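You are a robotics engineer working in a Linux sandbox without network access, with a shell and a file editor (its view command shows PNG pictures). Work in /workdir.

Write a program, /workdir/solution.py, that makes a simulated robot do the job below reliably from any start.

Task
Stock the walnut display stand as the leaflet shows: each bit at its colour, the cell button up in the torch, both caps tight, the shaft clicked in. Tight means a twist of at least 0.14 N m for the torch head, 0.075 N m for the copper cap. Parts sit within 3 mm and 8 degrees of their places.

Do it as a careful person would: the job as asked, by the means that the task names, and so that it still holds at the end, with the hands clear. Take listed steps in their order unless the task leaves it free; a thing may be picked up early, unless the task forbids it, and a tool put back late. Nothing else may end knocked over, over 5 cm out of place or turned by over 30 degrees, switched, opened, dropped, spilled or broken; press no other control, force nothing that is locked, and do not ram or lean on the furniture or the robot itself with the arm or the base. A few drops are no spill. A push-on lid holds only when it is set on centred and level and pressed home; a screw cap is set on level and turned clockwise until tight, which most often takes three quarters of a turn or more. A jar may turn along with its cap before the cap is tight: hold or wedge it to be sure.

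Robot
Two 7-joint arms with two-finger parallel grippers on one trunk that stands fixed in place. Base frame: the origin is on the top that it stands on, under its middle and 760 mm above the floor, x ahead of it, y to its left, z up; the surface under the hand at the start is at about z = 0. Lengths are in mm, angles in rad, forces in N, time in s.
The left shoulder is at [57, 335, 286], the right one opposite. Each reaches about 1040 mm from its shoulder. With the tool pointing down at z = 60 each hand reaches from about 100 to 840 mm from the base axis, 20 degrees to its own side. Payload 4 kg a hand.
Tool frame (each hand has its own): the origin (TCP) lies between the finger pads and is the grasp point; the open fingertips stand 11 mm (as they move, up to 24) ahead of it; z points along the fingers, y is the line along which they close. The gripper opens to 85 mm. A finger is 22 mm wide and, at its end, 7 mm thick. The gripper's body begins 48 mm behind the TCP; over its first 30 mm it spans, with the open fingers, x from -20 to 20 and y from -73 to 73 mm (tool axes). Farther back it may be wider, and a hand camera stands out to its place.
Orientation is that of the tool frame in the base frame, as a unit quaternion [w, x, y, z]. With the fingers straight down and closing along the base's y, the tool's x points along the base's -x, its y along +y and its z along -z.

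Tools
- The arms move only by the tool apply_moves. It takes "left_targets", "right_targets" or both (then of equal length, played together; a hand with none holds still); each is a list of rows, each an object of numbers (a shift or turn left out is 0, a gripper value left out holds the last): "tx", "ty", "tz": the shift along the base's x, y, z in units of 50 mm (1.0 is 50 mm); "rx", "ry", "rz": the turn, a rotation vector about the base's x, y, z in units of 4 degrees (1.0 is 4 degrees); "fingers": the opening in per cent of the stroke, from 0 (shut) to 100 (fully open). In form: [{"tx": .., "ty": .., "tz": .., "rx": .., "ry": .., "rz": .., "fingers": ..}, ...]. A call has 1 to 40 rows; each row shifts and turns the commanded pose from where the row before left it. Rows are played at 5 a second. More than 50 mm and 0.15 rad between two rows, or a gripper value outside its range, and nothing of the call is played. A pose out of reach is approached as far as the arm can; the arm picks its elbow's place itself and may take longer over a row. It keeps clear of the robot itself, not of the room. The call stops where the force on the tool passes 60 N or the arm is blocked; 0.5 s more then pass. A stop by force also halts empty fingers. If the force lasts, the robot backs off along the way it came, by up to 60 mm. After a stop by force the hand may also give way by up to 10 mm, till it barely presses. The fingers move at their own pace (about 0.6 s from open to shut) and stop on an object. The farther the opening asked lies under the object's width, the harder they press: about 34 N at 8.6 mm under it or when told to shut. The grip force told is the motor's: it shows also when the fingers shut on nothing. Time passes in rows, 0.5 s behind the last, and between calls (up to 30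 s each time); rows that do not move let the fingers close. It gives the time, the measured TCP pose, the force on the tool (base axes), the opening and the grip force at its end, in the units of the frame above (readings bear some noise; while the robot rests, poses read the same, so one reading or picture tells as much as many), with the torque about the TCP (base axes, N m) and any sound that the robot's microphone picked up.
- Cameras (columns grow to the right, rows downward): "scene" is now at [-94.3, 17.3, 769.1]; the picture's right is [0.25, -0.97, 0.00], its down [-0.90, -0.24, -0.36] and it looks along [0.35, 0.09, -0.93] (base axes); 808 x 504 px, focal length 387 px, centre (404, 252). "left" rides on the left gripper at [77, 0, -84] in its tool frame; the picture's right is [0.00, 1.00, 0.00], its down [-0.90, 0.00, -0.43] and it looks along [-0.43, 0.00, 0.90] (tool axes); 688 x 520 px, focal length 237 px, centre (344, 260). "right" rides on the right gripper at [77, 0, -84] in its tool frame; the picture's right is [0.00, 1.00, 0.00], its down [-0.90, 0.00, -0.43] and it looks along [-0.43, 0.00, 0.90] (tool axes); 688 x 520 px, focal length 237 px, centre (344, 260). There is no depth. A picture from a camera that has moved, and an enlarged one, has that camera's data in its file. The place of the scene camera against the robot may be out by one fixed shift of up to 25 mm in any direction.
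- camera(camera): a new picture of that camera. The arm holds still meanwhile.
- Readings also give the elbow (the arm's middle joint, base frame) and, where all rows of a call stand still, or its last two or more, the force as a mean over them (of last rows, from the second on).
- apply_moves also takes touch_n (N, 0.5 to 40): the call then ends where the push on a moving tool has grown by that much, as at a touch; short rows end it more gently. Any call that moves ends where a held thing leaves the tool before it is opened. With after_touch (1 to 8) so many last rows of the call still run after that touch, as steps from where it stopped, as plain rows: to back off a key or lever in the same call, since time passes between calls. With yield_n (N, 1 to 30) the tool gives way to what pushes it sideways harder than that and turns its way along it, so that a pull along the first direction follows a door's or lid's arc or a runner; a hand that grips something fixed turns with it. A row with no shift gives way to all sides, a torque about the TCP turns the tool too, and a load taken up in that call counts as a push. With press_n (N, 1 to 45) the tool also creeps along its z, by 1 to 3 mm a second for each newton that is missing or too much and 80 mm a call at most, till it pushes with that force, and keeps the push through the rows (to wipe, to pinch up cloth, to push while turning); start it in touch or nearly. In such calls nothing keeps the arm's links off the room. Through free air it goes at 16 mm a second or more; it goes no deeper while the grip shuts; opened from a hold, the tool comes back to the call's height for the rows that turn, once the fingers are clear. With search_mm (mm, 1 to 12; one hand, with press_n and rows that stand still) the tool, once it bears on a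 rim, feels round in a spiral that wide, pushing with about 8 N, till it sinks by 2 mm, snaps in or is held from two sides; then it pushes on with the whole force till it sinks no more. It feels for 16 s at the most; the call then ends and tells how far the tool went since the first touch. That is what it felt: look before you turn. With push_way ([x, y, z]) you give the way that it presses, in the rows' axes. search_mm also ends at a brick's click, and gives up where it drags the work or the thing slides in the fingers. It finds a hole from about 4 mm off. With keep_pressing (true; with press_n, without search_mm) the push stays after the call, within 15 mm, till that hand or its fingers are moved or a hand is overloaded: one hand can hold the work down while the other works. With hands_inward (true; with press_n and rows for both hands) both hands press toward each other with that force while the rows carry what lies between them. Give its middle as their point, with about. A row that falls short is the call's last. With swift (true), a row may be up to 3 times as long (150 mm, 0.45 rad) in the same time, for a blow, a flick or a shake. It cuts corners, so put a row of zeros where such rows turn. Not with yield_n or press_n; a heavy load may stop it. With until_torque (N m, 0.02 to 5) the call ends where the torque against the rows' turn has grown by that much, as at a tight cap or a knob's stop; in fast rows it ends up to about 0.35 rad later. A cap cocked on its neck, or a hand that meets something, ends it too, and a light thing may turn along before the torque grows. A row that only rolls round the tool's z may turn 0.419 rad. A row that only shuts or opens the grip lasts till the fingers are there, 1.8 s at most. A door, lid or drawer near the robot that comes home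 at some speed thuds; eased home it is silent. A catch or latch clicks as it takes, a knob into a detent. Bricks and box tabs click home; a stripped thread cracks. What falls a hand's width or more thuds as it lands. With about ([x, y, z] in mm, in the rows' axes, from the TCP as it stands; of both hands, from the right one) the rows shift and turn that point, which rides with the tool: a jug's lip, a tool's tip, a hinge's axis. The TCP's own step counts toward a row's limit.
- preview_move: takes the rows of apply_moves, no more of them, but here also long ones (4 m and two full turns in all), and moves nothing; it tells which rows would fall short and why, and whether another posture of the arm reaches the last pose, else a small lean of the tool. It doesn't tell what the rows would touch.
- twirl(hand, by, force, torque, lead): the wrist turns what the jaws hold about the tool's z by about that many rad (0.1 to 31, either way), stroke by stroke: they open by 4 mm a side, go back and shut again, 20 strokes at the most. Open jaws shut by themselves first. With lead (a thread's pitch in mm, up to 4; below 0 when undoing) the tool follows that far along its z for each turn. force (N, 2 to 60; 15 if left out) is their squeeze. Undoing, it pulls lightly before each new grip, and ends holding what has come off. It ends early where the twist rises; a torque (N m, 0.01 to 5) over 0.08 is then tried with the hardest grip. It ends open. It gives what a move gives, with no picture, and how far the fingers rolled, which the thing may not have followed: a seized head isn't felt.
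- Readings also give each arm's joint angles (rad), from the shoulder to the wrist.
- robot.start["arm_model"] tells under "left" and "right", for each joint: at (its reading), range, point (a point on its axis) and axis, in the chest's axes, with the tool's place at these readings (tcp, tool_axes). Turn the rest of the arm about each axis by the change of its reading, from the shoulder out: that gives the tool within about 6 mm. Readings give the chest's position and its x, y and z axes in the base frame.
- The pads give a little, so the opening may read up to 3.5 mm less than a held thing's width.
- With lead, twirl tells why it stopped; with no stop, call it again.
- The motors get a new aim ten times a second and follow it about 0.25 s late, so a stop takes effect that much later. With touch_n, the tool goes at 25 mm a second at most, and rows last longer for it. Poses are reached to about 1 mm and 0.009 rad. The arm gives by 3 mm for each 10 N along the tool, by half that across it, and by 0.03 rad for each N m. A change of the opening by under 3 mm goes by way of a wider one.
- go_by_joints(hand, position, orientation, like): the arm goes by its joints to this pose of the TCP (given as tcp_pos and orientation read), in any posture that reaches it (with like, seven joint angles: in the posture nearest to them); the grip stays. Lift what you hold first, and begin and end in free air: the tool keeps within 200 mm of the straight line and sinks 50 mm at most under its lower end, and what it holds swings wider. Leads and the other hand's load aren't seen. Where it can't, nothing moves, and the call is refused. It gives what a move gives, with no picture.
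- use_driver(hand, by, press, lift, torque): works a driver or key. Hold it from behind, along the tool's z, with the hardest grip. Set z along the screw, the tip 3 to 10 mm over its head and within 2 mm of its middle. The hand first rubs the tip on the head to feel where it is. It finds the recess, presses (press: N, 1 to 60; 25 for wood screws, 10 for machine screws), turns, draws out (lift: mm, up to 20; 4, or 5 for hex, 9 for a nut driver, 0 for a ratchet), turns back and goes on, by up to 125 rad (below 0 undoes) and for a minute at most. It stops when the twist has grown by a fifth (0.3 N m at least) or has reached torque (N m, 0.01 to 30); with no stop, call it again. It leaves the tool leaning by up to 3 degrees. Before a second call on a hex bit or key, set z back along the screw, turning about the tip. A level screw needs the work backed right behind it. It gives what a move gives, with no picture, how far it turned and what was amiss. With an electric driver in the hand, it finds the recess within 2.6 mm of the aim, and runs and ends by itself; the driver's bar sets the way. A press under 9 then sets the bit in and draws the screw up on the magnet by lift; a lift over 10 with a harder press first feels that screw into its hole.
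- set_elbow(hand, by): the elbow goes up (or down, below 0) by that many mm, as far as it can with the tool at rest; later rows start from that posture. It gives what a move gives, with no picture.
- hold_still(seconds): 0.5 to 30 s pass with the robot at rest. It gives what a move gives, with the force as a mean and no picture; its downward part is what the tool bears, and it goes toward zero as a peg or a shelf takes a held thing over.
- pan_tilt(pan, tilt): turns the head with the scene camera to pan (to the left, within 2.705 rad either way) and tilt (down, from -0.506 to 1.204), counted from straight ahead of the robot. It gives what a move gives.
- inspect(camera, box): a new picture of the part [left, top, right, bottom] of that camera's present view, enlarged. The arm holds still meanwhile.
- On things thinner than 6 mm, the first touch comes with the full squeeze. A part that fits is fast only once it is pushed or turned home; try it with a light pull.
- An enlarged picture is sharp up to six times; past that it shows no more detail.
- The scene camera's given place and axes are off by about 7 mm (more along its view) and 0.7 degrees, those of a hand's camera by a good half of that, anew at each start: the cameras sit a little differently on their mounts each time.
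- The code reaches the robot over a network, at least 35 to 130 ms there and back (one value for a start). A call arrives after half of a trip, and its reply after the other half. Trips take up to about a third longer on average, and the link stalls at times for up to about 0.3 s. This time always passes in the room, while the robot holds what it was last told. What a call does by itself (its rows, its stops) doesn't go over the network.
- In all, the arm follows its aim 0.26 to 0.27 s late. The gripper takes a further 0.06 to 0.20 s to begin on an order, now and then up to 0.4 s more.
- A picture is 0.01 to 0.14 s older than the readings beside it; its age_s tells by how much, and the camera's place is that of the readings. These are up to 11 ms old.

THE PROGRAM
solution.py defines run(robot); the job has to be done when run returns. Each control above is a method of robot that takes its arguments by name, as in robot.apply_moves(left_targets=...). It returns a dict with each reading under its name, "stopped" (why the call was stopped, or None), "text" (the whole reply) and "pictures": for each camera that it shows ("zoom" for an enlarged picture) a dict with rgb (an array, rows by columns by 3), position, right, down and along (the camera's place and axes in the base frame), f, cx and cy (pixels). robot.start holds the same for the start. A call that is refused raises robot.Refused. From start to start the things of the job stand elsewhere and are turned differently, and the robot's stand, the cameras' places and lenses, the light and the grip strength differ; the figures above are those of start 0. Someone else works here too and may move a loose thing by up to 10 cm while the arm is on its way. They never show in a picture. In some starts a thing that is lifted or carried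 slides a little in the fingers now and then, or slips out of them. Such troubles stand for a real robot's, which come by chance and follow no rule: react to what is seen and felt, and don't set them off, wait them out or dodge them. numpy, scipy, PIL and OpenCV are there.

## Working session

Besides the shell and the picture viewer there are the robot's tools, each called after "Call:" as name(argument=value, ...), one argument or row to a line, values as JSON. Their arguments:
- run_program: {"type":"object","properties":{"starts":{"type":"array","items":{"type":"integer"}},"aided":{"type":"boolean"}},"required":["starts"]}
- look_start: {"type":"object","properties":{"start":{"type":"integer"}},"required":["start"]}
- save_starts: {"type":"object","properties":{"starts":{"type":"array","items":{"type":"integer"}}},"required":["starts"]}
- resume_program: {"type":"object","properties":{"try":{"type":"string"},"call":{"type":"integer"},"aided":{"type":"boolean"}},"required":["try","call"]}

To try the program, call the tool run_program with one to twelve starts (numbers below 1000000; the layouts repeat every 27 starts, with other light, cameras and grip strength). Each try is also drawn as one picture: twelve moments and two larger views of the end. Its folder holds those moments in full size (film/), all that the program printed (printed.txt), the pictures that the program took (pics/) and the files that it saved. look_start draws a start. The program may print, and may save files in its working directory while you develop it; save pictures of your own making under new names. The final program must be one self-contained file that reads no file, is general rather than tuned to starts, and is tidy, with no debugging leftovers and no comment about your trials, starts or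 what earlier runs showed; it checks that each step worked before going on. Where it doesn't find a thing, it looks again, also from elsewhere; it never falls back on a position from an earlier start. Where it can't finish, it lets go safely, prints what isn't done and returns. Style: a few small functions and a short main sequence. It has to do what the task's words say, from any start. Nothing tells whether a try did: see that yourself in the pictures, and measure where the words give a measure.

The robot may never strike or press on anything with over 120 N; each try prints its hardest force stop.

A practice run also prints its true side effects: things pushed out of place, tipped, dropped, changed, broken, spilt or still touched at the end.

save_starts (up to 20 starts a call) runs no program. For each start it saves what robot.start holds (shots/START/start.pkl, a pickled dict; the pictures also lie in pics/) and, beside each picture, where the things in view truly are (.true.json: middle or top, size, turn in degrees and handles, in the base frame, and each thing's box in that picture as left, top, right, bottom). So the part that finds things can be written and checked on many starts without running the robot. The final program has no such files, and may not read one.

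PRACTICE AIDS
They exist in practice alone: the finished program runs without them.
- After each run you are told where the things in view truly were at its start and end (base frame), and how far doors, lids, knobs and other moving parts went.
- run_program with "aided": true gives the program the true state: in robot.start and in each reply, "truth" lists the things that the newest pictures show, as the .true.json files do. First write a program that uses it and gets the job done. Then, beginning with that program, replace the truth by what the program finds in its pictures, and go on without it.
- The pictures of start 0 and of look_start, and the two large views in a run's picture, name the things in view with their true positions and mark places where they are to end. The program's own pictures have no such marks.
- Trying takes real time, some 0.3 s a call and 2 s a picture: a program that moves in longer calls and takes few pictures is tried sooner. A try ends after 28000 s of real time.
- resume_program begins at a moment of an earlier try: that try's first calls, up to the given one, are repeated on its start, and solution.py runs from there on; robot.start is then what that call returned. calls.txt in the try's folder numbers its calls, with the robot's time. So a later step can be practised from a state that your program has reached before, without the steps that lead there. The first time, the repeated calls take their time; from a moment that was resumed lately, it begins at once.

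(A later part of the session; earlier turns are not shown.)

```bash
cd /workdir; sed -n 331,614p dev/src/e_job.py
```

```text
def shove(bench, part):
    """Pushes a part that the fingers cannot get round to where there is more room."""
    hand, start, end = Planner(bench, part).shove()
    make_room(bench, hand)
    travel(bench, hand, hover_over(start, 0), 0)
    hand.move(start, 5, touch_n=4) or hand.move(end, 5, touch_n=10)
    hand.move(hover_over(hand.aim, 0), 15)
    bench.failures.append((hand, start, 20))
    bench.lose(part, "had to be pushed clear")


def approach(bench, part):
    """Plans, hovers over the part and looks, till the picture bears out the plan."""
    for _ in range(5):
        plan = plan_move(bench, part) or shove(bench, part)
        hand, assumed, span = plan.hand, part.pose, plan.grip.span
        tool = assumed @ plan.grip.tool
        spare = bench.obstacles().clearance(apply(hover_over(tool, span), hand_points(round(span + GAP))))
        travel(bench, hand, hover_over(tool, span), span + GAP + 2 * max(spare, 0))
        if "fall short" in hand.preview(path(hand.aim, raised(tool, -6))):
            bench.failures.append((hand, tool, 10))
            continue
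        check_place(bench, hand.look(part.middle, 110 if part.parent else 25 + part.size.max() / 2), part)
        moved = inv(assumed) @ part.pose
        if norm(moved[:3, 3]) < 5 and norm(turn_of(moved)[:2 if part.faces == part.turns == 24 else 3]) < 10 * DEG:
            return plan
    raise Mishap(f"the {part.name} cannot be got at")


def pick(bench, part, plan):
    """Lowers the fingers round the part, feeling for anything in the way, shuts them and lifts."""
    hand, above, tool, span = plan.hand, plan.hand.aim, part.pose @ plan.grip.tool, plan.grip.span
    heights, tips = part.heights, apply(tool, hand_points(round(span)))[:, 2].min()
    thin = tips < heights.min() + 1.3
    touched = (hand.play(path(hand.aim, raised(tool, heights.max() + 8 - tips), 5), span + GAP, touch_n=6)
               or hand.move(raised(tool, -1.5 * thin), 2.5 if thin else 5, touch_n=2.5 if thin else 4))
    leeway = 1.8 if touched else max((heights.max() - tips) / 4, 2.6)
    blocked = hand.pose[2, 3] - tool[2, 3] > leeway or not hand.is_at(tool)
    off = (inv(tool) @ hand.pose)[:3, 3] * [0.7, 0, 0.7]
    if not blocked:
        hand.grip(0)
    if blocked or not -4.5 < hand.opening - span < 3.5:
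        hand.grip(span + GAP + 4)
        hand.move(raised(hand.aim, above[2, 3] - hand.aim[2, 3]), 15)
        bench.failures.append((hand, tool, 4))
        bench.lose(part, "was missed by the fingers")
    part.parent, part.local = hand, inv(plan.grip.tool @ rigid(off))
    hand.load, hand.hold, hand.span, hand.heard = part, part.local, hand.opening, ""
    hand.move(raised(hand.aim, 20), 7)


def take_aim(bench, hand, goal, slid=None):
    """Looks at the load and the goal together; gives the tool's pose that puts the one in the other.

    slid is how much farther down than thought the load hangs, if a touch on the goal's rim has told that.
    """
    part, is_first = hand.load, slid is None
    mouth = apply(goal.pose, part.centre)
    mouth[2] = apply(goal.pose, part.corners)[:, 2].min() + goal.depth
    view = hand.look(mouth + [0, 0, 18], 100) if is_first else hand.look(mouth + [0, 0, 8], 50)
    if goal.parent and unit(view.eye[:3, 3] - mouth)[2] > 0.5:
        board = goal.parent.parent or goal.parent
        if is_first and not sight(bench, view, board):
            bench.lose(board)
        if goal.parent is not board:
            sight(bench, view, goal.parent)
    if not is_first and abs(slid) > 2:
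        part.put(hand, raised(part.pose, -slid))
    fit_roll(view, part, bench.things(), is_first)
    if not is_first:
        fit_swing(view, part, bench.things())
    return goal.pose @ inv(part.local)


def is_caught(hand, lift, reach):
    """Whether the load is in its hole or on its thread: lifted off any rim, it is then still held from the side."""
    lifted = raised(hand.aim, lift)
    hand.move(lifted)
    held = hand.move(lifted @ pose(y=reach), reach / 3, touch_n=3)
    hand.move(lifted)
    return bool(held)


def press_home(hand, goal, tool, floor):
    """Presses on with a slender load; tells whether it is in, by feel if the tool stays high above its floor."""
    if 1.2 < hand.pose[2, 3] - tool[2, 3] < goal.depth - 1.4:
        hand.move(raised(tool, -3.5), 2.5, touch_n=10)
    if hand.pose[2, 3] - floor < goal.depth / 3:
        return True
    if not is_caught(hand, 2, 4.5):
        return False
    hand.move(raised(hand.aim, -6), 2, touch_n=8)
    return True


def press_flat(hand, _goal, tool, floor):
    """The same for a wide load, which may tip on the rim: it is slid to either end of its hole between pushes."""
    along, met = unit(np.cross(tool[:3, 1], [0, 0, 1])), []
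    overhang = (hand.load.middle - hand.pose[:3, 3]) @ along
    for shift in np.sign(overhang) * np.array([0, -4, 4, -4]):
        if shift:
            hand.move(raised(hand.aim, 1.5))
            met.append(hand.move(rigid(shift * along) @ raised(tool, hand.aim[2, 3] - tool[2, 3]), 1, touch_n=3))
        if hand.pose[2, 3] - floor > 1.2:
            hand.move(raised(hand.aim, floor - 4 - hand.aim[2, 3]), 2.5, touch_n=8)
        if hand.pose[2, 3] - floor < 1.2 and (abs(overhang) < 25 or shift * overhang < 0):  # a far end is not felt
            return True
    return all(met[1:])


def click_in(hand, goal):
    hand.move(raised(hand.aim, -8 - goal.depth), 2.5, touch_n=22)
    return "snap" in hand.heard or "click" in hand.heard


def insert(bench, hand, goal, tool):
    """Lowers the load into its goal. Where it lands on the rim, looks, lifts a little and aims again."""
    part = hand.load
    press = press_flat if part.size[0] > 40 else press_home
    for aside in 0, 0, 0, 1.3, -1.3, 1.2j, -1.2j, 2.6, -2.6, 3.9, -3.9:  # mostly along the camera's view
        aside *= complex(*unit(((tool @ LENS)[:3, 3] - part.middle)[:2]))
        aimed = pose(aside.real, aside.imag) @ tool
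        inside = raised(aimed, max(goal.depth - 3, -2.5))
        if not hand.move(raised(aimed, goal.depth + 3), 5, touch_n=5):
            hand.play(path(hand.aim, inside, 1.2) + path(inside, raised(aimed, -2.5 if goal.drop else -7), 2.5),
                      touch_n=5)
        short = hand.pose[2, 3] - tool[2, 3]
        floor = min(tool[2, 3], (goal.pose @ inv(hand.hold))[2, 3])   # whether the load has slid or not
        if press(hand, goal, aimed, floor):
            return click_in(hand, goal) if part.clicks and goal.parent is part.holder else True
        tool = take_aim(bench, hand, goal, short - goal.depth)
    return False


def set_on(bench, hand, goal, tool):
    """Lowers a cap on its neck. Where it lands on the rim, rubs it lightly round till the thread catches."""
    turns = np.arange(32)
    spiral = np.minimum(1 + turns / 8, 4.5) * np.exp(0.9j * turns)
    for attempt in range(4):
        hand.move(raised(tool, goal.depth + 3), 5, touch_n=5) or hand.move(raised(tool, -7), 1.2, touch_n=4)
        short = hand.pose[2, 3] - tool[2, 3]
        if attempt:
            pressed = raised(hand.aim, -1.2)
            hand.play([pose(spot.real, spot.imag) @ pressed for spot in spiral] + [pressed])
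        if is_caught(hand, 5.5, 6):
            return bool(hand.move(raised(tool, -7), 2, touch_n=4))
        tool = take_aim(bench, hand, goal, short - goal.depth)
    return False


def set_down(_bench, hand, goal, tool):
    """Lowers the load till it touches the table."""
    lowest = raised(tool, min((goal.pose @ inv(hand.hold) - tool)[2, 3], 0) - 7)
    hand.move(raised(tool, 3), 5, touch_n=5) or hand.move(lowest, 1.5, touch_n=5)
    return hand.pose[2, 3] - tool[2, 3] < 5


def let_go(hand):
    """Opens the fingers and draws the hand back."""
    hand.load = None
    hand.grip(hand.span + GAP + 1)
    hand.move(hover_over(hand.aim, hand.span), 15)


def put(bench, hand, goal):
    """Carries the load to a goal, puts it in and lets go."""
    part = hand.load
    lower = set_on if part.torque and goal.parent is part.holder else insert if goal.depth > 1 else set_down
    for _ in range(2):
        travel(bench, hand, raised(goal.pose @ inv(part.local), goal.depth + SLIDE))
        if lower(bench, hand, goal, take_aim(bench, hand, goal)):
            part.parent, part.local = goal.parent, goal.local
            let_go(hand)
            return
        hand.move(raised(hand.aim, 10), 10)
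    bench.failures.append((hand, hand.aim, 4))
    raise Mishap(f"the {part.name} does not go in")


def put_back(bench, hand, origin):
    """Returns the load to where it came from, or else lowers it till it touches something and lets go."""
    part = hand.load
    try:
        put(bench, hand, origin)
    except Mishap:
        if hand.load:
            hand.move(raised(hand.aim, -hand.aim[2, 3]), 5, touch_n=4)
            let_go(hand)
        bench.lose(part, "could not be put back")


def confirm(bench, hand, part):
    """Looks, if need be from two heights, whether a part that was let go is where it should be."""
    for least in 1.1 * SURE, 0.9 * SURE:
        view = hand.look(part.middle, 70)
        if tally([view], [part], bench.things())[1] < 40 or sight(bench, view, part, least):
            return
        hand.move(raised(hand.aim, 50))
    bench.lose(part)


def carry(bench, part):
    """Takes a part one move nearer to its seat; if that fails, back to where it was."""
    plan = approach(bench, part)
    sunk = solids_of([part.parent])[0][:, 2].max() - part.heights.min() if part.parent else 0
    origin = Goal(part.parent, part.local, sunk)
    pick(bench, part, plan)
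    try:
        put(bench, plan.hand, plan.goal)
    except Mishap:
        if plan.hand.load:
            put_back(bench, plan.hand, origin)
        raise
    if part.parent:
        confirm(bench, plan.hand, part)


def screw(bench, part):
    """Turns a cap that sits on its neck clockwise till it is tight."""
    obstacles, (span, _, length) = bench.obstacles(but=part), part.size
    grip = pose(z=part.holds[0] + 1) @ DOWN @ pose(z=-fingertip(span))

    def cost(hand, yaw):
        sweep = [part.pose @ pose(yaw=yaw - back) @ grip for back in range(0, 136, 45)]
        wrist = hand.sign * posture(hand.sign, sweep[0])[6]
        return (4 * hand.parked + abs(wrist + 1) + bench.bad_luck(hand, sweep[0])
                + sum(strain(hand, tool) + obstacles.crowding(tool, span + GAP) for tool in sweep))

    hand, yaw = min(itertools.product(bench.hands, range(0, 360, 20)), key=lambda way: cost(*way))
    tool = part.pose @ pose(yaw=yaw) @ grip
    make_room(bench, hand)
    travel(bench, hand, hover_over(tool, span), span + GAP + 4)
    hand.move(raised(tool, length), 20)
    reason = hand.move(tool, 5, touch_n=4)
    for _ in range(4):
        reason = reason or hand.call("twirl", hand=hand.side, by=24, force=15, torque=part.torque, lead=1.5)
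    sunk = tool[2, 3] - hand.measured[2, 3]
    hand.grip(span + GAP + 4)
    hand.move(hover_over(hand.aim, span), 15)
    if "torque asked for" not in (reason or ""):
        bench.failures.append((hand, tool, 4))
        bench.lose(part, "is not tight")
    part.local = raised(part.local, -np.clip(sunk, 0, 4))
    confirm(bench, hand, part)


def stock(bench, part):
    """Gets one part into its place, looking afresh after each mishap."""
    for _ in range(12):
        try:
            if bench.clutter is None or part not in bench.things():
                survey(bench, [part])
                if part in bench.things() and part.parent is None:
                    reconsider(bench, look_down(bench, part.middle), part)
            if not {part, bench.stand} <= set(bench.things()):
                return
            if part.parent is not part.holder:
                carry(bench, part)
            if part.parent is part.holder:
                if part.torque:
                    screw(bench, part)
                if part.name == "bit rail" and part.tray in bench.things():
                    match_bits(bench, part)
                bench.done.append(part)
                return
        except Mishap as mishap:
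            print(f"{part.name}: {mishap}")


def run(robot):
    bench = Bench(robot)
    try:
        get_bearings(bench)
        for part in bench.parts:
            if part.holder is bench.stand or part.holder in bench.done:
                stock(bench, part)
    except Mishap as mishap:
        print(mishap)
    for hand in bench.hands:
        with contextlib.suppress(Mishap):
            park(bench, hand)
    undone = [part.name for part in bench.parts if part not in bench.done]
    print("Not done: " + ", ".join(undone) if undone else "The stand is stocked.")
```

```bash
cd /workdir; sed -n 330,625p dev/src/b_vision.py
```

```text
        pixels = view.project(apply(swing, points[:, None] + np.outer(heights, [0, 0, 1])))
        return np.sqrt(view.sample(view.rgb, pixels) + 15)

    own = np.median(tones(np.eye(4), range(7, 13)), axis=1, keepdims=True)
    shifts = np.arange(-24, 25) / 4
    swings = [pivot @ rigid(turn=(0, shift / (pivot[2, 3] - lowest), 0)) @ inv(pivot) for shift in shifts]
    unlike = np.array([np.tanh(norm(tones(swing, (-1.5, -0.7, 0.7, 1.5, 3)) - own, axis=2) / 3) for swing in swings])
    scores = np.mean(unlike @ [0.4, 0.6, -0.4, -0.3, -0.3], axis=1) - np.abs(shifts) / 50
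    if scores.max() > scores[shifts == 0] + 0.08:
        part.put(part.parent, swings[scores.argmax()] @ part.pose)


def edge_map(views, points):
    """How edges run on a level grid of points, as complex numbers of twice their angle."""
    total, seen = 0, 0
    for view in views:
        pixels = view.project(points)
        flat = view.sample(np.sqrt(cv2.GaussianBlur(view.rgb, (0, 0), 1.2) + 15), pixels)
        runs = np.sum((np.gradient(flat, axis=0) + 1j * np.gradient(flat, axis=1)) ** 2, axis=2)
        shown = ~view.covers(view.mask(view.robot(), 4), pixels.reshape(-1, 2)).reshape(runs.shape)
        total, seen = total + shown * runs / (np.abs(runs) + 0.15), seen + shown
    return gaussian_filter(total / np.maximum(seen, 1), 0.9).astype(np.complex64)


def board_guesses(views, thing, yaws, count=5, cell=3):
    """The poses at which a flat thing's lowest edges agree best with those in the pictures."""
    points, directions = dotted(sides_of(thing.lines + thing.holes), cell / 2)
    z = points[:, 2].min()
    points, directions = points[points[:, 2] < z + 1], directions[points[:, 2] < z + 1]
    shape = (256, 256 if len(views) == 1 else 384)
    cells = (np.moveaxis(np.indices(shape), 0, -1) - np.array(shape) / 2) * cell
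    grid = np.dstack([cells + np.mean([view.eye[:2, 3] for view in views], 0), np.full(shape, z)])
    spectrum = fft2(edge_map(views, grid))
    scores = []
    for yaw in yaws:
        rows, columns = np.round(apply(pose(yaw=yaw), points)[:, :2] / cell).astype(int).T
        kernel = np.zeros(shape, np.complex64)
        np.add.at(kernel, (rows, columns), -(np.exp(1j * yaw * DEG) * (directions @ [1, 1j, 0])) ** 2)
        scores.append(ifft2(spectrum * fft2(kernel).conj()).real)
    scores, guesses = np.array(scores), []
    for _ in range(count):
        k, row, column = np.unravel_index(scores.argmax(), scores.shape)
        guesses.append(pose(*grid[row, column, :2], yaw=yaws[k]))
        alike = np.abs((np.array(yaws) - yaws[k] + 180) % 360 - 180) < 20
        scores[alike, max(row - 8, 0):row + 9, max(column - 8, 0):column + 9] = -np.inf
    return guesses


def find_board(views, thing, riders=(), taken=(), yaws=range(0, 360, 3), lift=0):
    """Finds the stand, a tray or the leaflet away from the things taken; gives its support."""
    whole = len(dotted(sides_of(thing.lines + thing.holes), 2.5)[0])
    fits = [(0, thing.local)]
    for guess in board_guesses(views, thing, yaws):
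        if any(norm((guess - other.pose)[:3, 3]) < 100 for other in taken):
            continue
        thing.put(None, guess)
        score = slide(views, thing, riders, (7, 7, 4, 2), riders=riders, lift=lift)
        shown = sum(len(visible_edges(view, thing, [])[0]) for view in views) / whole
        fits.append((score * min(shown / 0.7, 1), thing.pose))
    score, thing.local = max(fits, key=lambda fit: fit[0])
    return score


def colours(view):
    """Hue in degrees, saturation and value of each pixel; dark pixels count as pale."""
    return cv2.cvtColor((view.rgb * view.lens.gains + 30).astype(np.float32) / 255, cv2.COLOR_RGB2HSV)


def likeness(view, colour):
    """How much each pixel is of a colour, from 0 to 1."""
    hue, leeway, least = colour
    hues, saturations, _ = cv2.split(colours(view))
    off = (hues - hue + 180) % 360 - 180
    return np.exp(-(off / leeway) ** 4) * np.clip((saturations - least) / 0.12 + 0.5, 0, 1)


def novelty(view, earlier=None, gone=()):
    """How much each pixel differs from an earlier picture, from 0 to 1.

    Without one, and where it shows solids that are gone, a pixel is compared with those round it.
    """
    before = cv2.medianBlur(view.rgb.astype(np.uint8), 81).astype(np.float32)
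    if earlier:
        kept = ~view.mask(gone, 4)
        before[kept] = earlier.sample(earlier.rgb, earlier.project(view.spots(15)))[kept]
    now, before = np.sqrt(view.rgb + 15), np.sqrt(before + 15)
    step = now - np.clip(now, cv2.erode(before, None), cv2.dilate(before, None))
    grey = step.mean(2, keepdims=True)
    size = norm(grey + 2 * (step - grey), axis=2)
    return size ** 2 / (size ** 2 + 1)


def cue(view, marks, ignored):
    """A view with layers for outlines: whether a pixel counts, whether it may be the part's, its colour."""
    valid = np.pad(~view.mask(view.robot() + ignored, 2)[1:-1, 1:-1], 1)
    root = np.sqrt(cv2.GaussianBlur(view.rgb, (0, 0), view.focal / 900) + 15)
    tones = 2 * root - root.mean(2, keepdims=True)
    return view, np.dstack([valid, marks * valid]).astype(np.float32), tones


def without_long_patches(view, marks, part):
    """Clears the patches that are much longer than the part can look."""
    _, patches, stats, _ = cv2.connectedComponentsWithStats((marks > 0.3).astype(np.uint8), connectivity=4)
    too_long = np.hypot(*stats[:, 2:4].T) > 2.2 * norm(part.size) * view.focal / view.eye[2, 3]
    return marks * (1 - cv2.dilate((too_long[patches] & (patches > 0)).astype(np.uint8), None))


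def marked_spots(cues, part):
    """Points over the table at which the cues meet in a patch of about the part's width, best first."""
    points = np.stack(np.meshgrid(range(20, 660, 4), range(-596, 600, 4), range(3, 60, 8), indexing="ij"), -1)
    total, blur = 0, np.median(part.size) / 4
    for view, layers, _ in cues:
        sharp, broad = (cv2.GaussianBlur(layers, (0, 0), sigma) for sigma in (blur, 3 * blur + 3))
        sharp[..., 1] -= sharp[..., 0] * broad[..., 1] / (broad[..., 0] + 0.01)
        total = total + view.sample(sharp, view.project(points))
    merit = total[..., 1] / (total[..., 0] + 1)
    while merit.max() > 0.05:
        spot = points[np.unravel_index(merit.argmax(), merit.shape)]
        merit[norm(points - spot, axis=3) < 15 + part.size.max() / 2] = 0
        yield spot


@functools.lru_cache(None)
def outlines(part):
    """300 directions round a part and, as seen from each, 40 points on its outline with their normals."""
    heights, angles = np.linspace(-0.997, 0.997, 300), 2.39996 * np.arange(300)
    towards = np.c_[np.sqrt(1 - heights ** 2)[:, None] * np.c_[np.cos(angles), np.sin(angles)], heights]
    solids, table = [solid - part.centre for solid in part.solids], []
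    for toward in towards:
        points, directions = dotted(np.vstack([prism_edges(solid, 1e4 * toward) for solid in solids]), 0.5)
        normals = unit(np.cross(directions, toward))
        points, normals, plane = np.vstack([points, points]), np.vstack([normals, -normals]), null_space([toward])
        beside = np.insert((points + 0.4 * normals) @ plane, 2, 1, axis=1)
        outside = np.all([(beside @ ConvexHull(solid @ plane).equations.T).max(1) > 0.2 for solid in solids], 0)
        weights = np.cumsum(outside * np.tile(norm(np.cross(directions, toward), axis=1), 2))
        chosen = np.searchsorted(weights, (np.arange(40) + 0.5) / 40 * weights[-1])
        table.append([points[chosen], normals[chosen]])
    return towards, np.array(table)


def outline_scores(cues, part, turns, middles, width):
    """For many poses of a part: how well the marks end, and the colours change, across its outline."""
    towards, table = outlines(part)
    total, count = 0, 40
    for view, layers, tones in cues:
        toward = np.einsum("ni,nij->nj", view.eye[:3, 3] - middles, turns)
        points, normals = np.moveaxis(table[(toward @ towards.T).argmax(1)] @ turns[:, None].swapaxes(2, 3), 1, 0)
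        across = max(width, 1.2 * view.eye[2, 3] / view.focal)
        inner, outer = (view.project(middles[:, None] + points + by * normals)
                        for by in (-min(across, part.size.min() / 2), across))
        step = np.sum((view.sample(tones, inner) - view.sample(tones, outer)) ** 2, axis=2)
        inner, outer = view.sample(layers, inner), view.sample(layers, outer)
        valid = inner[..., 0] * outer[..., 0]
        total = total + np.sum(valid * (inner[..., 1] - outer[..., 1] + 0.6 * step / (step + 6)), axis=1)
        count = count + valid.sum(1)
    return total / count


def outline_fits(cues, part, spot, others):
    """Poses near a spot in which the part's outline fits the cues, with their scores, the best first.

    Swarms of poses on the foot, on the head and lying in eight directions each breed their best.
    Ten swarms rest flat on the table or a board; ten more may lean.
    """
    random = np.random.default_rng(0)
    boards = board_solids(others)
    cues = [(view, *layers) for view, *layers in cues if view.shows(spot)]
    rests = [(0, 0), (0, 180), *((yaw, 90) for yaw in range(0, 360, 45))]
    angles = np.c_[np.repeat(rests * 2, 48, axis=0), random.uniform(0, 360, 960)]
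    leans, middles = np.arange(960) >= 480, np.tile(spot, (960, 1))
    for spread in np.geomspace(1, 0.03, 16):
        play = np.c_[14 + 90 * (angles[:, 1] % 180 == 0), 14 * leans, leans + 20]
        angles = angles + random.normal(0, spread, (960, 3)) * play
        turns = Rotation.from_euler("ZYZ", angles, degrees=True).as_matrix()
        middles = middles + np.einsum("nij,nj->ni", turns, random.normal(0, spread * (3 + part.size / 6), (960, 3)))
        lowest = middles[:, 2] + (turns[:, 2] @ (part.corners - part.centre).T).min(1)
        middles[:, 2] += np.where(leans, np.clip(lowest, 0, 45), floor_under(middles, boards)) - lowest
        scores = outline_scores(cues, part, turns, middles, 7 * np.sqrt(spread)) * (1 - 0.1 * leans)
        best = np.argsort(-scores.reshape(20, 48))[:, :6] + 48 * np.arange(20)[:, None]
        angles, middles = angles[np.repeat(best, 8)], middles[np.repeat(best, 8)]
    poses = [rigid(middle, turn) @ rigid(-part.centre)
             for middle, turn in zip(middles[::48], Rotation.from_matrix(turns[best[:, 0]]).as_rotvec())]
    return sorted(zip(scores[best[:, 0]], poses), key=lambda fit: -fit[0])


def floor_under(points, solids):
    """The height of the table, or of the highest of the solids, at points."""
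    return np.max([block[-1] * (distances(points, block)[0] == 0) for block in footprints(solids)], 0, initial=0)


def nearness(part, point):
    """1 where a part got lost, and a little less far from there."""
    return 1 if part.last is None else 1 - min(norm((point - part.last)[:2]), 600) / 3000


def sightings(cues, part, others):
    """The middles of up to three places where the part may be, the likeliest first."""
    fits = [outline_fits(cues, part, spot, others)[0] for spot in itertools.islice(marked_spots(cues, part), 12)]
    fits = [(score, apply(where, part.centre)) for score, where in fits]
    fits = sorted(((score * nearness(part, middle), middle) for score, middle in fits), key=lambda fit: -fit[0])
    places = []
    for score, middle in fits:
        if score > 0.7 * fits[0][0] and all(norm(middle - place) > 25 for place in places):
            places.append(middle)
    return places[:3]


def examine(cues, views, part, spot, others):
    """Fits the part near a spot of which there are enlarged views; gives how sure that is, from 0 to 1."""
    parts = solids_of(thing for thing in others if isinstance(thing, Part))
    fits = outline_fits(cues + [cue(view, 0, parts) for view in views], part, spot, others)
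    guesses = []
    for score, where in fits:
        if score > 0.8 * fits[0][0] and all(where[:3, 2] @ guess[:3, 2] < 0.99 for guess in guesses):
            guesses.append(where)
    flipped = guesses[0] @ part.lookalike(180, 0)
    homes = [on.pose @ at for on, at in part.places(others) if norm(apply(on.pose @ at, part.centre) - spot) < 35]
    score = fit_freely(views, part, others, [*guesses[:4], flipped, *homes])
    return (score + outline_scores(cues, part, part.pose[None, :3, :3], part.middle[None], 1.2)[0]) / 2


def fit_freely(views, part, others, guesses):
    """Gives the part that pose near the guesses which explains most edges; gives its support."""
    def fit(guess, reaches, floor):
        part.put(None, guess)
        axes = part.pose @ rigid(part.centre)
        adjust([(view, part) for view in views], [(part, axes, (2, 2, 2, 4, 4, 8))], others, reaches)
        total, count = tally(views, [part], others)
        sunk = max(floor - part.heights.min() - 1.5, 0)
        return total - (0.3 + 0.04 * sunk) * count, part.pose, floor

    fits = []
    for guess, roll in itertools.product(guesses, {24: (0,), 6: (0, 20, 40), 2: (0, 90, 180, 270)}[part.faces]):
        guess = guess @ part.lookalike(0, roll)
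        corners = apply(guess, part.corners)
        floor = min(corners[:, 2].min(), floor_under(corners, board_solids(others)).max())
        fits.append(fit(guess, (2, 1.2), max(floor, 0)))
    fits = [fit(where, (1.2, 0.8), floor) for _, where, floor in sorted(fits, key=lambda fit: -fit[0])[:3]]
    part.local = max(fits, key=lambda fit: fit[0])[1]
    return support(views, [part], others)


def bare(view, things):
    """The pixels that show known things, or the plain table that they stand on."""
    root = np.sqrt(view.rgb + 15)
    root = cv2.GaussianBlur(root, (0, 0), 1) - cv2.GaussianBlur(root, (0, 0), 6)
    steep = norm(np.dstack(np.gradient(root, axis=(0, 1))), axis=2) > 0.13
    known = view.mask(solids_of(things), 4)
    _, patches = cv2.connectedComponents(known | 1 - cv2.dilate(steep.astype(np.uint8), None), connectivity=4)
    return np.isin(patches, patches[known])


def map_clutter(views, things, screen):
    """How high unknown things may be: space is free where the views see through it to bare table."""
    heights = np.arange(3, 130, 6)
    points = (GROUND[:, :, None] + np.outer(heights, [0, 0, 1])).reshape(-1, 3)
    free = seen = 0
    for view in views:
        pixels = view.project(points)
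        shown = ~view.covers(view.mask(view.robot() + screen, 4), pixels)
        free, seen = free + (shown & view.covers(bare(view, things), pixels)), seen + shown
    taken = (free <= seen / 4).reshape(*GROUND.shape[:2], -1)
    taken[(GROUND[..., 0] > 570) | (np.abs(GROUND[..., 1]) > 560)] = True   # too far off to tell glass from air
    return grey_opening(6 * np.cumprod(taken, axis=2).sum(2), 2)


def needle_turn(view, compass):
    """By how many degrees the compass is turned from its supposed pose, if its needle shows that clearly."""
    points = np.vstack([ring(radius, 72) for radius in range(2, 11)])
    red, green, _ = view.sample(view.rgb, view.project(apply(compass.pose, level(points, 16.5)))).T
    halves = [points[half] @ [1, 1j] for half in (green < 0.55 * red, red < 0.45 * np.median(red))]
    if not all(15 < len(half) < 150 for half in halves):
        return 0
    turn = np.angle((halves[0].mean() - halves[1].mean()) * np.exp(-1j * NEEDLE * DEG)) / DEG
    return turn if abs(turn) > 5 else 0


def side_colour(view, part):
    """The colour of the side of a part's first solid that faces the camera, as a point in a plane."""
    centre = apply(part.pose, part.solids[0].mean(0))
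    toward = unit((view.eye[:3, 3] - centre) * [1, 1, 0])
    return spot_colour(view, centre + toward * part.size[1] / 2 + np.outer(np.arange(-6, 3), [0, 0, 1]))


def dot_colour(view, rail, x):
    """The same for the bright dot beside one of the rail's holes."""
    points = apply(rail.pose, level(np.mgrid[-7:8, -2:3].reshape(2, -1).T, 16, x, -6))
    return spot_colour(view, points[np.argsort(-view.sample(view.rgb, view.project(points)).max(1))[:15]])


def spot_colour(view, points):
    hue, saturation, _ = view.sample(colours(view), view.project(points)).T
    tint = np.minimum(saturation / 0.3, 1) * np.exp(1j * hue * DEG)
    return np.median(tint.real) + 1j * np.median(tint.imag)
```

```bash
cd /workdir; cat dev/src/a_model.py
```

```text
"""Stocks the walnut display stand in the order that its leaflet shows.

Lengths are in mm. A pose is a 4 x 4 matrix, in the base frame unless said otherwise.
Things are found by fitting models of their edges to the hand cameras' pictures.
"""
import contextlib
import functools
import itertools
from dataclasses import dataclass, field

import cv2
import numpy as np
from scipy.fft import fft2, ifft2
from scipy.linalg import null_space
from scipy.ndimage import gaussian_filter, grey_dilation, grey_opening
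from scipy.optimize import least_squares, linear_sum_assignment
from scipy.spatial import ConvexHull
from scipy.spatial.transform import Rotation

DEG = np.pi / 180
GAP = 9                 # the fingers open this much wider than a part
inv = np.linalg.inv
norm = np.linalg.norm


class Mishap(Exception):
    """A step did not work out."""


# ---------------------------------------------------------------- geometry

def rigid(shift=(0, 0, 0), turn=(0, 0, 0)):
    """The pose with this origin and this rotation vector."""
    matrix = np.eye(4)
    matrix[:3, :3] = cv2.Rodrigues(np.array(turn, float))[0]
    matrix[:3, 3] = shift
    return matrix


def pose(x=0, y=0, z=0, yaw=0, pitch=0):
    """The pose at x, y, z, turned about z and then about its own y by so many degrees."""
    return rigid((x, y, z), (0, 0, yaw * DEG)) @ rigid(turn=(0, pitch * DEG, 0))


def turn_of(matrix):
    return Rotation.from_matrix(matrix[:3, :3]).as_rotvec()


def apply(matrix, points):
    return np.asarray(points, float) @ matrix[:3, :3].T + matrix[:3, 3]


def raised(matrix, by):
    return pose(z=by) @ matrix


def blend(start, end, share):
    """The pose that lies a share of the way from one pose to another."""
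    between = rigid(turn=share * turn_of(end @ inv(start))) @ start
    between[:3, 3] = start[:3, 3] + share * (end - start)[:3, 3]
    return between


def unit(vectors):
    return vectors / np.maximum(norm(vectors, axis=-1, keepdims=True), 1e-9)


def ring(radius, corners=24):
    angles = np.arange(corners) * 2 * np.pi / corners
    return radius * np.c_[np.cos(angles), np.sin(angles)]


def hexagon(flats):
    return ring(flats / np.sqrt(3), 6)


def oblong(length, width):
    return np.array([[1, -1], [1, 1], [-1, 1], [-1, -1]]) * [length / 2, width / 2]


def level(outline, z, x=0, y=0):
    return np.c_[outline + [x, y], np.full(len(outline), z)]


def prism(outline, low, high, top=None):
    """Corners of the convex solid from an outline up to the same or another one."""
    return np.vstack([level(outline, low), level(outline if top is None else top, high)])


# ---------------------------------------------------------------- the things of the job

@dataclass(eq=False)
class Thing:
    """A rigid body; it rides on its parent, or on the table if it has none."""
    name: str
    solids: list = field(default_factory=list)   # convex pieces
    lines: list = field(default_factory=list)    # closed lines on its upper side, or under its foot
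    holes: list = field(default_factory=list)    # the same, and darker inside than outside
    parent: object = None
    local: np.ndarray = None                     # pose on the parent; None while unknown

    @property
    def pose(self):
        return self.local if self.parent is None else self.parent.pose @ self.local

    def put(self, parent, where):
        self.parent, self.local = parent, where if parent is None else inv(parent.pose) @ where


@dataclass(eq=False)
class Part(Thing):
    """A thing to be stocked. Its axis is z, and its foot is at its origin."""
    tray: Thing = None
    nest: tuple = ()          # its place in the tray
    holder: Thing = None
    seat: tuple = ()          # its place on the holder
    depth: float = 0          # how far it is put into the holder
    drop: float = 0           # how much farther it slides in when let go
    faces: int = 24           # ways round in which it can be gripped
    turns: int = 24           # ways round in which it may sit
    holds: tuple = ()         # heights over its origin where the fingertips may end, best first
    offsets: tuple = (0,)     # places along its x where it may be gripped
    colour: tuple = None      # of its first solid: hue and leeway in degrees, least saturation
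    clicks: bool = False      # whether it is pressed home till it clicks
    torque: float = 0         # with which it is screwed tight
    last: np.ndarray = None   # where its middle was when it got lost

    @property
    def corners(self):
        return np.vstack(self.solids)

    @property
    def size(self):
        return np.ptp(self.corners, axis=0)

    @property
    def centre(self):
        return np.array([0, 0, self.corners[:, 2].max() / 2])

    @property
    def middle(self):
        return apply(self.pose, self.centre)

    @property
    def heights(self):
        return apply(self.pose, self.corners)[:, 2]

    def places(self, things):
        """Its seat and its nest, as far as they are on these things: on what, and in which pose on it."""
        return [(on, pose(*at)) for on, at in ((self.holder, self.seat), (self.tray, self.nest)) if on in things]

    def lookalike(self, flip, roll):
        """A turn about its middle, end for end and then round its length, by so many degrees."""
        length = np.eye(3)[self.size.argmax() if self.faces == 2 else 2]
        return rigid(self.centre) @ pose(pitch=flip) @ rigid(turn=length * roll * DEG) @ rigid(-self.centre)

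    def upset(self, up):
        """By how many quarter turns it is tipped over when a direction of its own is up."""
        return round(abs(up[2] - pose(*self.seat)[2, 2]))


@dataclass(eq=False)
class Lens(Thing):
    """A hand's camera, with its true pose in the tool frame.

    The pose that comes with a picture is steady but biased; the tool's reading is true but noisy.
    """
    gains: np.ndarray = 1.0                      # what makes white look white
    biases: list = field(default_factory=list)
    unbias: np.ndarray = None

    def compare(self, reported, tool):
        eye = tool @ LENS
        self.biases.append([*(reported - eye)[:3, 3], *turn_of(reported @ inv(eye))])
        self.unbias = rigid(*-np.mean(self.biases, axis=0).reshape(2, 3))

    def tool_at(self, reported):
        eye = self.unbias @ reported
        eye[:3, 3] = reported[:3, 3] + self.unbias[:3, 3]
        return eye @ inv(LENS)


def board(name, length, width, height, holes):
    lines = [level(oblong(length, width), height)]
    return Thing(name, [prism(oblong(length, width), 0, height)], lines,
                 [level(outline, height - 0.4, x, y) for outline, x, y in holes])


def make_leaflet():
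    """A sheet that leans back from its foot; steps stand in for its bulk."""
    edges = 150 * np.linspace(0, 1, 13) ** 1.3
    steps = [prism(oblong(425, 200 - y) + [0, 99 + y / 2], 0, 1.8 * back) for y, back in itertools.pairwise(edges)]
    sheet = apply(rigid(turn=(61 * DEG, 0, 0)), level(oblong(420, 304), 0, 0, 152))
    return Thing("leaflet", steps, holes=[sheet[::-1]])


BIT_NESTS = [(x, y) for y in (-22, 16) for x in (-42, 0, 42)]
NEEDLE = 110            # where the red end of the compass's needle points
RAIL_HOLES = [(21 * k - 52.5, 2.5) for k in range(6)]


def make_boards():
    stand = board("stand", 260, 116, 32, [
        (hexagon(25.6), -102, 28), (hexagon(22.6), -50, 28), (hexagon(18.6), 0, 28),
        (ring(6.15), 48, 28), (oblong(17.6, 7.5), 100, 28), (oblong(131.8, 21.8), -54, -27),
        (ring(23), 48, -27), (oblong(34.4, 5.7), 103, -27)])
    beige = board("beige tray", 144, 168, 19, [
        (hexagon(25.4), -50, 56), (ring(9.8), -10, 58), (ring(6.2), 22, 42),
        (oblong(17.4, 7.4), 50, 62), (hexagon(18.3), 46, -4)])
    grey = board("grey tray", 144, 168, 19, [
        (hexagon(22.4), -32, 60), (ring(4.5), 30, 60),
        *[(ring(4.5), x, y) for x, y in BIT_NESTS]])
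    return stand, beige, grey


def make_parts(stand, beige, grey):
    """The parts, in the leaflet's order."""
    barrel = Part("torch barrel", [prism(hexagon(24), 0, 63), prism(ring(11.4), 63, 71)],
                  holes=[level(ring(10), 71)],
                  tray=beige, nest=(-50, 56, 5), holder=stand, seat=(-102, 28, 10), depth=22,
                  faces=6, turns=6, holds=(33, 42), colour=(82, 26, 0.28))
    handle = Part("driver handle", [prism(hexagon(21), 0, 56), prism(ring(9.5), 56, 62, ring(7)),
                                    prism(ring(7), 62, 77)],
                  holes=[level(ring(3.9), 77)],
                  tray=grey, nest=(-32, 60, 5), holder=stand, seat=(-50, 28, 10), depth=22,
                  faces=6, turns=6, holds=(29, 25, 36), colour=(25, 15, 0.42))
    capsule = Part("copper capsule", [prism(hexagon(17), 3.2, 43.2), prism(hexagon(17), 0, 3.2),
                                      prism(ring(6.3), 44, 51)],
                   holes=[level(ring(4.8), 51)],
                   tray=beige, nest=(46, -4, 5), holder=stand, seat=(0, 28, 10), depth=22,
                   faces=6, turns=6, holds=(25, 29), colour=(20, 15, 0.4))
    cell = Part("cell", [prism(ring(9), 0, 49), prism(ring(9), 49, 57), prism(ring(9), 57, 63.5)],
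                [level(ring(5.5), 63.6)],
                tray=beige, nest=(-10, 58, 5), holder=barrel, seat=(0, 0, 5.5), depth=32, drop=33.5,
                holds=(34,), colour=(272, 30, 0.2))
    cap = Part("copper cap", [prism(ring(10), 0, 14), prism(ring(10), 14, 18, ring(7.2))],
               holes=[level(ring(6.8), 0)[::-1]],
               tray=beige, nest=(2, -4, 19), holder=capsule, seat=(0, 0, 48.3), depth=2.7,
               holds=(3,), colour=(18, 15, 0.35), torque=0.12)
    head = Part("torch head", [prism(ring(15), 0, 25), prism(ring(15), 25, 29.5)],
                [level(ring(12.2), 28.8), level(ring(3.1), 26)], [level(ring(12), 0)[::-1]],
                tray=beige, nest=(-46, 0, 19), holder=barrel, seat=(0, 0, 68.4), depth=2.6,
                holds=(7, 13), torque=0.21)
    shaft = Part("extension shaft", [prism(ring(6), 36, 62), prism(hexagon(6.35), 0.6, 36)],
                 tray=grey, nest=(30, 60, 5), holder=handle, seat=(0, 0, 63.5), depth=13.5,
                 turns=6, holds=(38, 44), clicks=True)
    pen = Part("pen", [prism(ring(5.5), 29, 111), prism(ring(5.5), 2, 29), prism(ring(3), 111, 119)],
               tray=beige, nest=(22, 42, 5), holder=stand, seat=(48, 28, 10), depth=22,
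               holds=(66, 80), colour=(182, 25, 0.25))
    bar = Part("pry bar", [prism(oblong(16, 6), 2, 80), prism(oblong(16, 6), 80, 100, oblong(16, 1))],
               tray=beige, nest=(50, 62, 5), holder=stand, seat=(100, 28, 10), depth=22,
               faces=2, turns=1, holds=(46, 60))
    rail = Part("bit rail", [prism(oblong(130, 20), 0, 16)],
                [level(ring(3), 16, x, -6) for x, _ in RAIL_HOLES],
                [level(ring(4.2), 16, x, y) for x, y in RAIL_HOLES],
                tray=grey, nest=(0, -63, 19), holder=stand, seat=(-54, -27, 26), depth=6,
                faces=2, turns=1, holds=(10,), offsets=(0, -21, 30, 40, 48))
    bit = [prism(hexagon(6.35), 20.5, 35), prism(hexagon(6.35), 0.7, 20.5), prism(ring(3), 35, 50, ring(2))]
    bits = [Part(f"{name} bit", bit, tray=grey, nest=(*nest, 5), holder=rail, seat=(*hole, 3), depth=13,
                 faces=6, holds=(19, 25))
            for name, nest, hole in zip(("red", "orange", "yellow", "green", "blue", "white"),
                                        BIT_NESTS, RAIL_HOLES)]
    compass = Part("compass", [prism(ring(22), 0.7, 17)], [level(ring(18.3), 17)],
                   tray=beige, nest=(-34, -56, 19), holder=stand, seat=(48, -27, 26), depth=6,
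                   turns=1, holds=(10,))
    token = Part("token", [prism(ring(17.5), 0, 4)],
                 tray=beige, nest=(37, -60, 23, 90, 90), holder=stand, seat=(103, -29, 40, 90, 90), depth=10,
                 holds=(6, 9), colour=(42, 15, 0.42))
    return [barrel, handle, capsule, cell, cap, head, shaft, pen, bar, rail, *bits, compass, token]


# ---------------------------------------------------------------- the robot's body

DOWN = np.diag([-1.0, 1, -1, 1])
LENS = pose(77, 0, -84, pitch=-25.6) @ pose(yaw=90)
JOINT_LIMITS = np.array([3.05, 2.2, 3.05, 2.53, 3.05, 2.04, 3.05])
SHOULDER, UPPER_ARM, FOREARM, WRIST = np.array([57, 335, 286]), 420.8, 314.3, 309.5
TRUNK = [prism(oblong(110, 90) + [-60, 0], 0, 900),
         prism(ring(52) + [57, 333], 0, 340), prism(ring(52) + [57, -333], 0, 340)]


def fingertip(opening):
    """How far the fingers reach beyond the TCP."""
    return 24.5 - 13.5 * (max(opening, 0) / 85) ** 2.6


@functools.lru_cache(None)
def hand_solids(opening):
    """The hand as eight-cornered pieces in the tool frame, each with its grain."""
    def slab(x0, x1, y0, y1, z):
        return np.array([[[x, y, z] for y in (y0, y1)] for x in (x0, x1)], float)

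    tip, pad, knuckle = fingertip(opening), opening / 2, 61.5 + min(opening, 60) / 9
    finger = [slab(-11, 11, pad, pad + 7.2, tip), slab(-11, 11, pad, pad + 7.2, tip - 6),
              slab(-11, 11, pad, pad + 13, tip - 7), slab(-11, 11, pad, pad + 13, tip - 38),
              slab(-14, 14, pad + 3, pad + 30, tip - 46), slab(-14, 14, 15, knuckle, -62),
              slab(-14, 14, 15, knuckle, -88)]
    pieces = [(np.array(finger[k:k + 2]) * [1, side, 1], 4 if k < 3 else 7)
              for k in range(len(finger) - 1) for side in (1, -1)]
    for *outline, front, back, grain in [
            (-20, 20, -42, 42, -48, -100, 8), (-38, 38, -38, 38, -100, -170, 9),
            (-54, -30, -16, 16, -82, -120, 8), (40, 102, -14, 14, -82, -116, 8),
            (35, 80, -46, 46, -140, -170, 9), (-42, 42, -42, 42, -170, -250, 22),
            (-48, 48, -48, 48, -250, -360, 24)]:
        pieces.append((np.array([slab(*outline, front), slab(*outline, back)]), grain))
    return pieces


@functools.lru_cache(None)
def hand_points(opening):
    """Points all over the hand's surface, in the tool frame."""
    points = []
    for corners, grain in hand_solids(opening):
        counts = [2 + int(norm(np.diff(corners, axis=k), axis=-1).max() / grain) for k in range(3)]
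        shares = [np.linspace([1, 0], [0, 1], count) for count in counts]
        inside = np.zeros(counts, bool)
        inside[1:-1, 1:-1, 1:-1] = True
        points.append(np.einsum("ai,bj,ck,ijkx->abcx", *shares, corners)[~inside])
    return np.vstack(points)


def elbow_for(sign, tool, swivel=0.35):
    """Where the elbow of the left (sign 1) or right arm usually is: up and a little outward."""
    shoulder = SHOULDER * [1, sign, 1]
    reach = apply(tool, [0, 0, -WRIST]) - shoulder
    along = unit(reach)
    ahead = (UPPER_ARM ** 2 - FOREARM ** 2 + reach @ reach) / (2 * norm(reach))
    up = unit([0, 0, 1] - along[2] * along)
    outward = np.cos(swivel) * up + sign * np.sin(swivel) * np.cross(up, along)
    return shoulder + ahead * along + np.sqrt(max(UPPER_ARM ** 2 - ahead ** 2, 0)) * outward


def posture(sign, tool):
    """The arm's usual joint angles for a pose of the tool."""
    shoulder, elbow, wrist = SHOULDER * [1, sign, 1], elbow_for(sign, tool), apply(tool, [0, 0, -WRIST])
    frame, angles = np.eye(3), []
    for link in (elbow - shoulder, wrist - elbow, tool[:3, 2]):
        x, y, z = frame.T @ link
        angles += [np.arctan2(y, x), np.arctan2(np.hypot(x, y), z)]
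        frame = frame @ pose(yaw=angles[-2] / DEG, pitch=angles[-1] / DEG)[:3, :3]
    x, y, _ = frame.T @ tool[:3, 0]
    return np.array([*angles, np.arctan2(-y, -x)]) * [-sign, 1, sign, 1, sign, 1, sign]


def unwound(angles):
    """Takes out of a posture the opposed turns of joints 1 and 3 that come with an upright upper arm."""
    first, second, third, *others = angles
    if second < 0.45 or third < -1.2:
        return np.array([first - third, second * np.cos(third), 0, *others])
    return angles


def slack(sign, tool):
    """How many rad the arm is from a joint's limit or from a stretched elbow or wrist."""
    angles = posture(sign, tool)
    return min((JOINT_LIMITS - np.abs(angles)).min(), angles[3] - 0.3, angles[5] - 0.2)


# ---------------------------------------------------------------- what is in the way

CELL = 5    # of the map of the table
FAR_OFF = [prism(oblong(200, 2000) + [790, 0], 0, 1200),    # the wall, and the corners that are hard to see into
           *(prism(oblong(400, 400) + [600, y], 0, 280) for y in (-790, 790))]
GROUND = np.stack(np.meshgrid(np.arange(-100, 700, CELL), np.arange(-700, 700, CELL), 0, indexing="ij"), -1)[:, :, 0]


def map_value(chart, points):
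    cells = np.round((points - GROUND[0, 0])[:, :2] / CELL).astype(int)
    return chart[tuple(np.clip(cells, 0, np.array(chart.shape) - 1).T)]


def footprints(solids):
    """Each solid as an upright block: centre, heading, half sizes, corner radius and top."""
    blocks = []
    for solid in solids:
        outline = cv2.convexHull(solid[:, :2].astype(np.float32))
        centre, size, heading = cv2.minAreaRect(outline)
        radius = min(size) / 2 if cv2.contourArea(outline) < 0.85 * np.prod(size) else 0
        blocks.append([*centre, heading * DEG, *(np.array(size) / 2 - radius), radius, solid[:, 2].max()])
    return np.reshape(blocks, (-1, 7))


def distances(points, block):
    """How far points are beside a block and above it."""
    x, y, heading, half_x, half_y, radius, top = block
    dx, dy, dz = (points - [x, y, top]).T
    u = np.abs(dx * np.cos(heading) + dy * np.sin(heading)) - half_x
    v = np.abs(dy * np.cos(heading) - dx * np.sin(heading)) - half_y
    return np.maximum(np.hypot(np.maximum(u, 0), np.maximum(v, 0)) - radius, 0), np.maximum(dz, 0)


def near_by(blocks, points, reach):
    """The blocks that may be within reach of the points."""
    low, high = points.min(0), points.max(0)
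    extents = np.hypot(blocks[:, 3:4], blocks[:, 4:5]) + blocks[:, 5:6] + reach
    beside = np.all((low[:2] - extents < blocks[:, :2]) & (blocks[:, :2] < high[:2] + extents), axis=1)
    return blocks[beside & (blocks[:, -1] + reach > low[2])]


class Obstacles:
    """Known solids, and a map of how high the unknown things on the table may be."""

    def __init__(self, solids, clutter):
        self.blocks, self.fixed, self.clutter = footprints(solids), footprints(TRUNK + FAR_OFF), clutter

    def clearance(self, points, berth=13):
        """How much more than a berth the points keep from the robot's body and the room, up to 10 mm."""
        return min([10, *(np.min(np.hypot(*distances(points, block)) - berth)
                          for block in near_by(self.fixed, points, 10 + np.max(berth)))])

    def crowding(self, tool, opening, horizon=8):
        """0 if the hand has room in a pose, more as it gets tight, and infinite if it would touch."""
        own = hand_points(round(opening))
        points = apply(raised(tool, 0.7), own)
        gaps = [points[:, 2].min(), self.clearance(points, np.where(own[:, 2] > -20, 6, 13))]
        core = apply(tool, np.outer(range(-180, -330, -14), [0, 0, 1]))  # a pen would fit between the wrist's points
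        for block in near_by(self.blocks, points, horizon):
            gaps.append(min(np.hypot(*distances(points[points[:, 2] < block[-1] + horizon], block)).min(),
                            np.hypot(*distances(core, block)).min() - 38))
        if min(gaps) < 1.2:
            return np.inf
        buried = np.count_nonzero(map_value(self.clutter, points) > points[:, 2])
        lacks = np.maximum(horizon - np.array(gaps), 0)
        return np.sum(lacks ** 2) / 16 + lacks[1] + np.sqrt(buried) / 2

    def headroom(self, points):
        """How far points must rise to be well above everything."""
        rises = [np.max(map_value(grey_dilation(self.clutter, 7), points) + 20 - points[:, 2])]
        for block in self.blocks:
            low = points[points[:, 2] < block[-1] + 15]
            rises.append(block[-1] + 15 - low[distances(low, block)[0] < 20, 2].min(initial=np.inf))
        return max(rises)

    def room(self):
        """A map of the distance to the nearest thing."""
        taken = self.clutter > 0
        for block in [*self.blocks, *self.fixed]:
            taken |= distances(GROUND.reshape(-1, 3), block)[0].reshape(taken.shape) == 0
        return CELL * cv2.distanceTransform((~taken).astype(np.uint8), cv2.DIST_L2, 3)
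```

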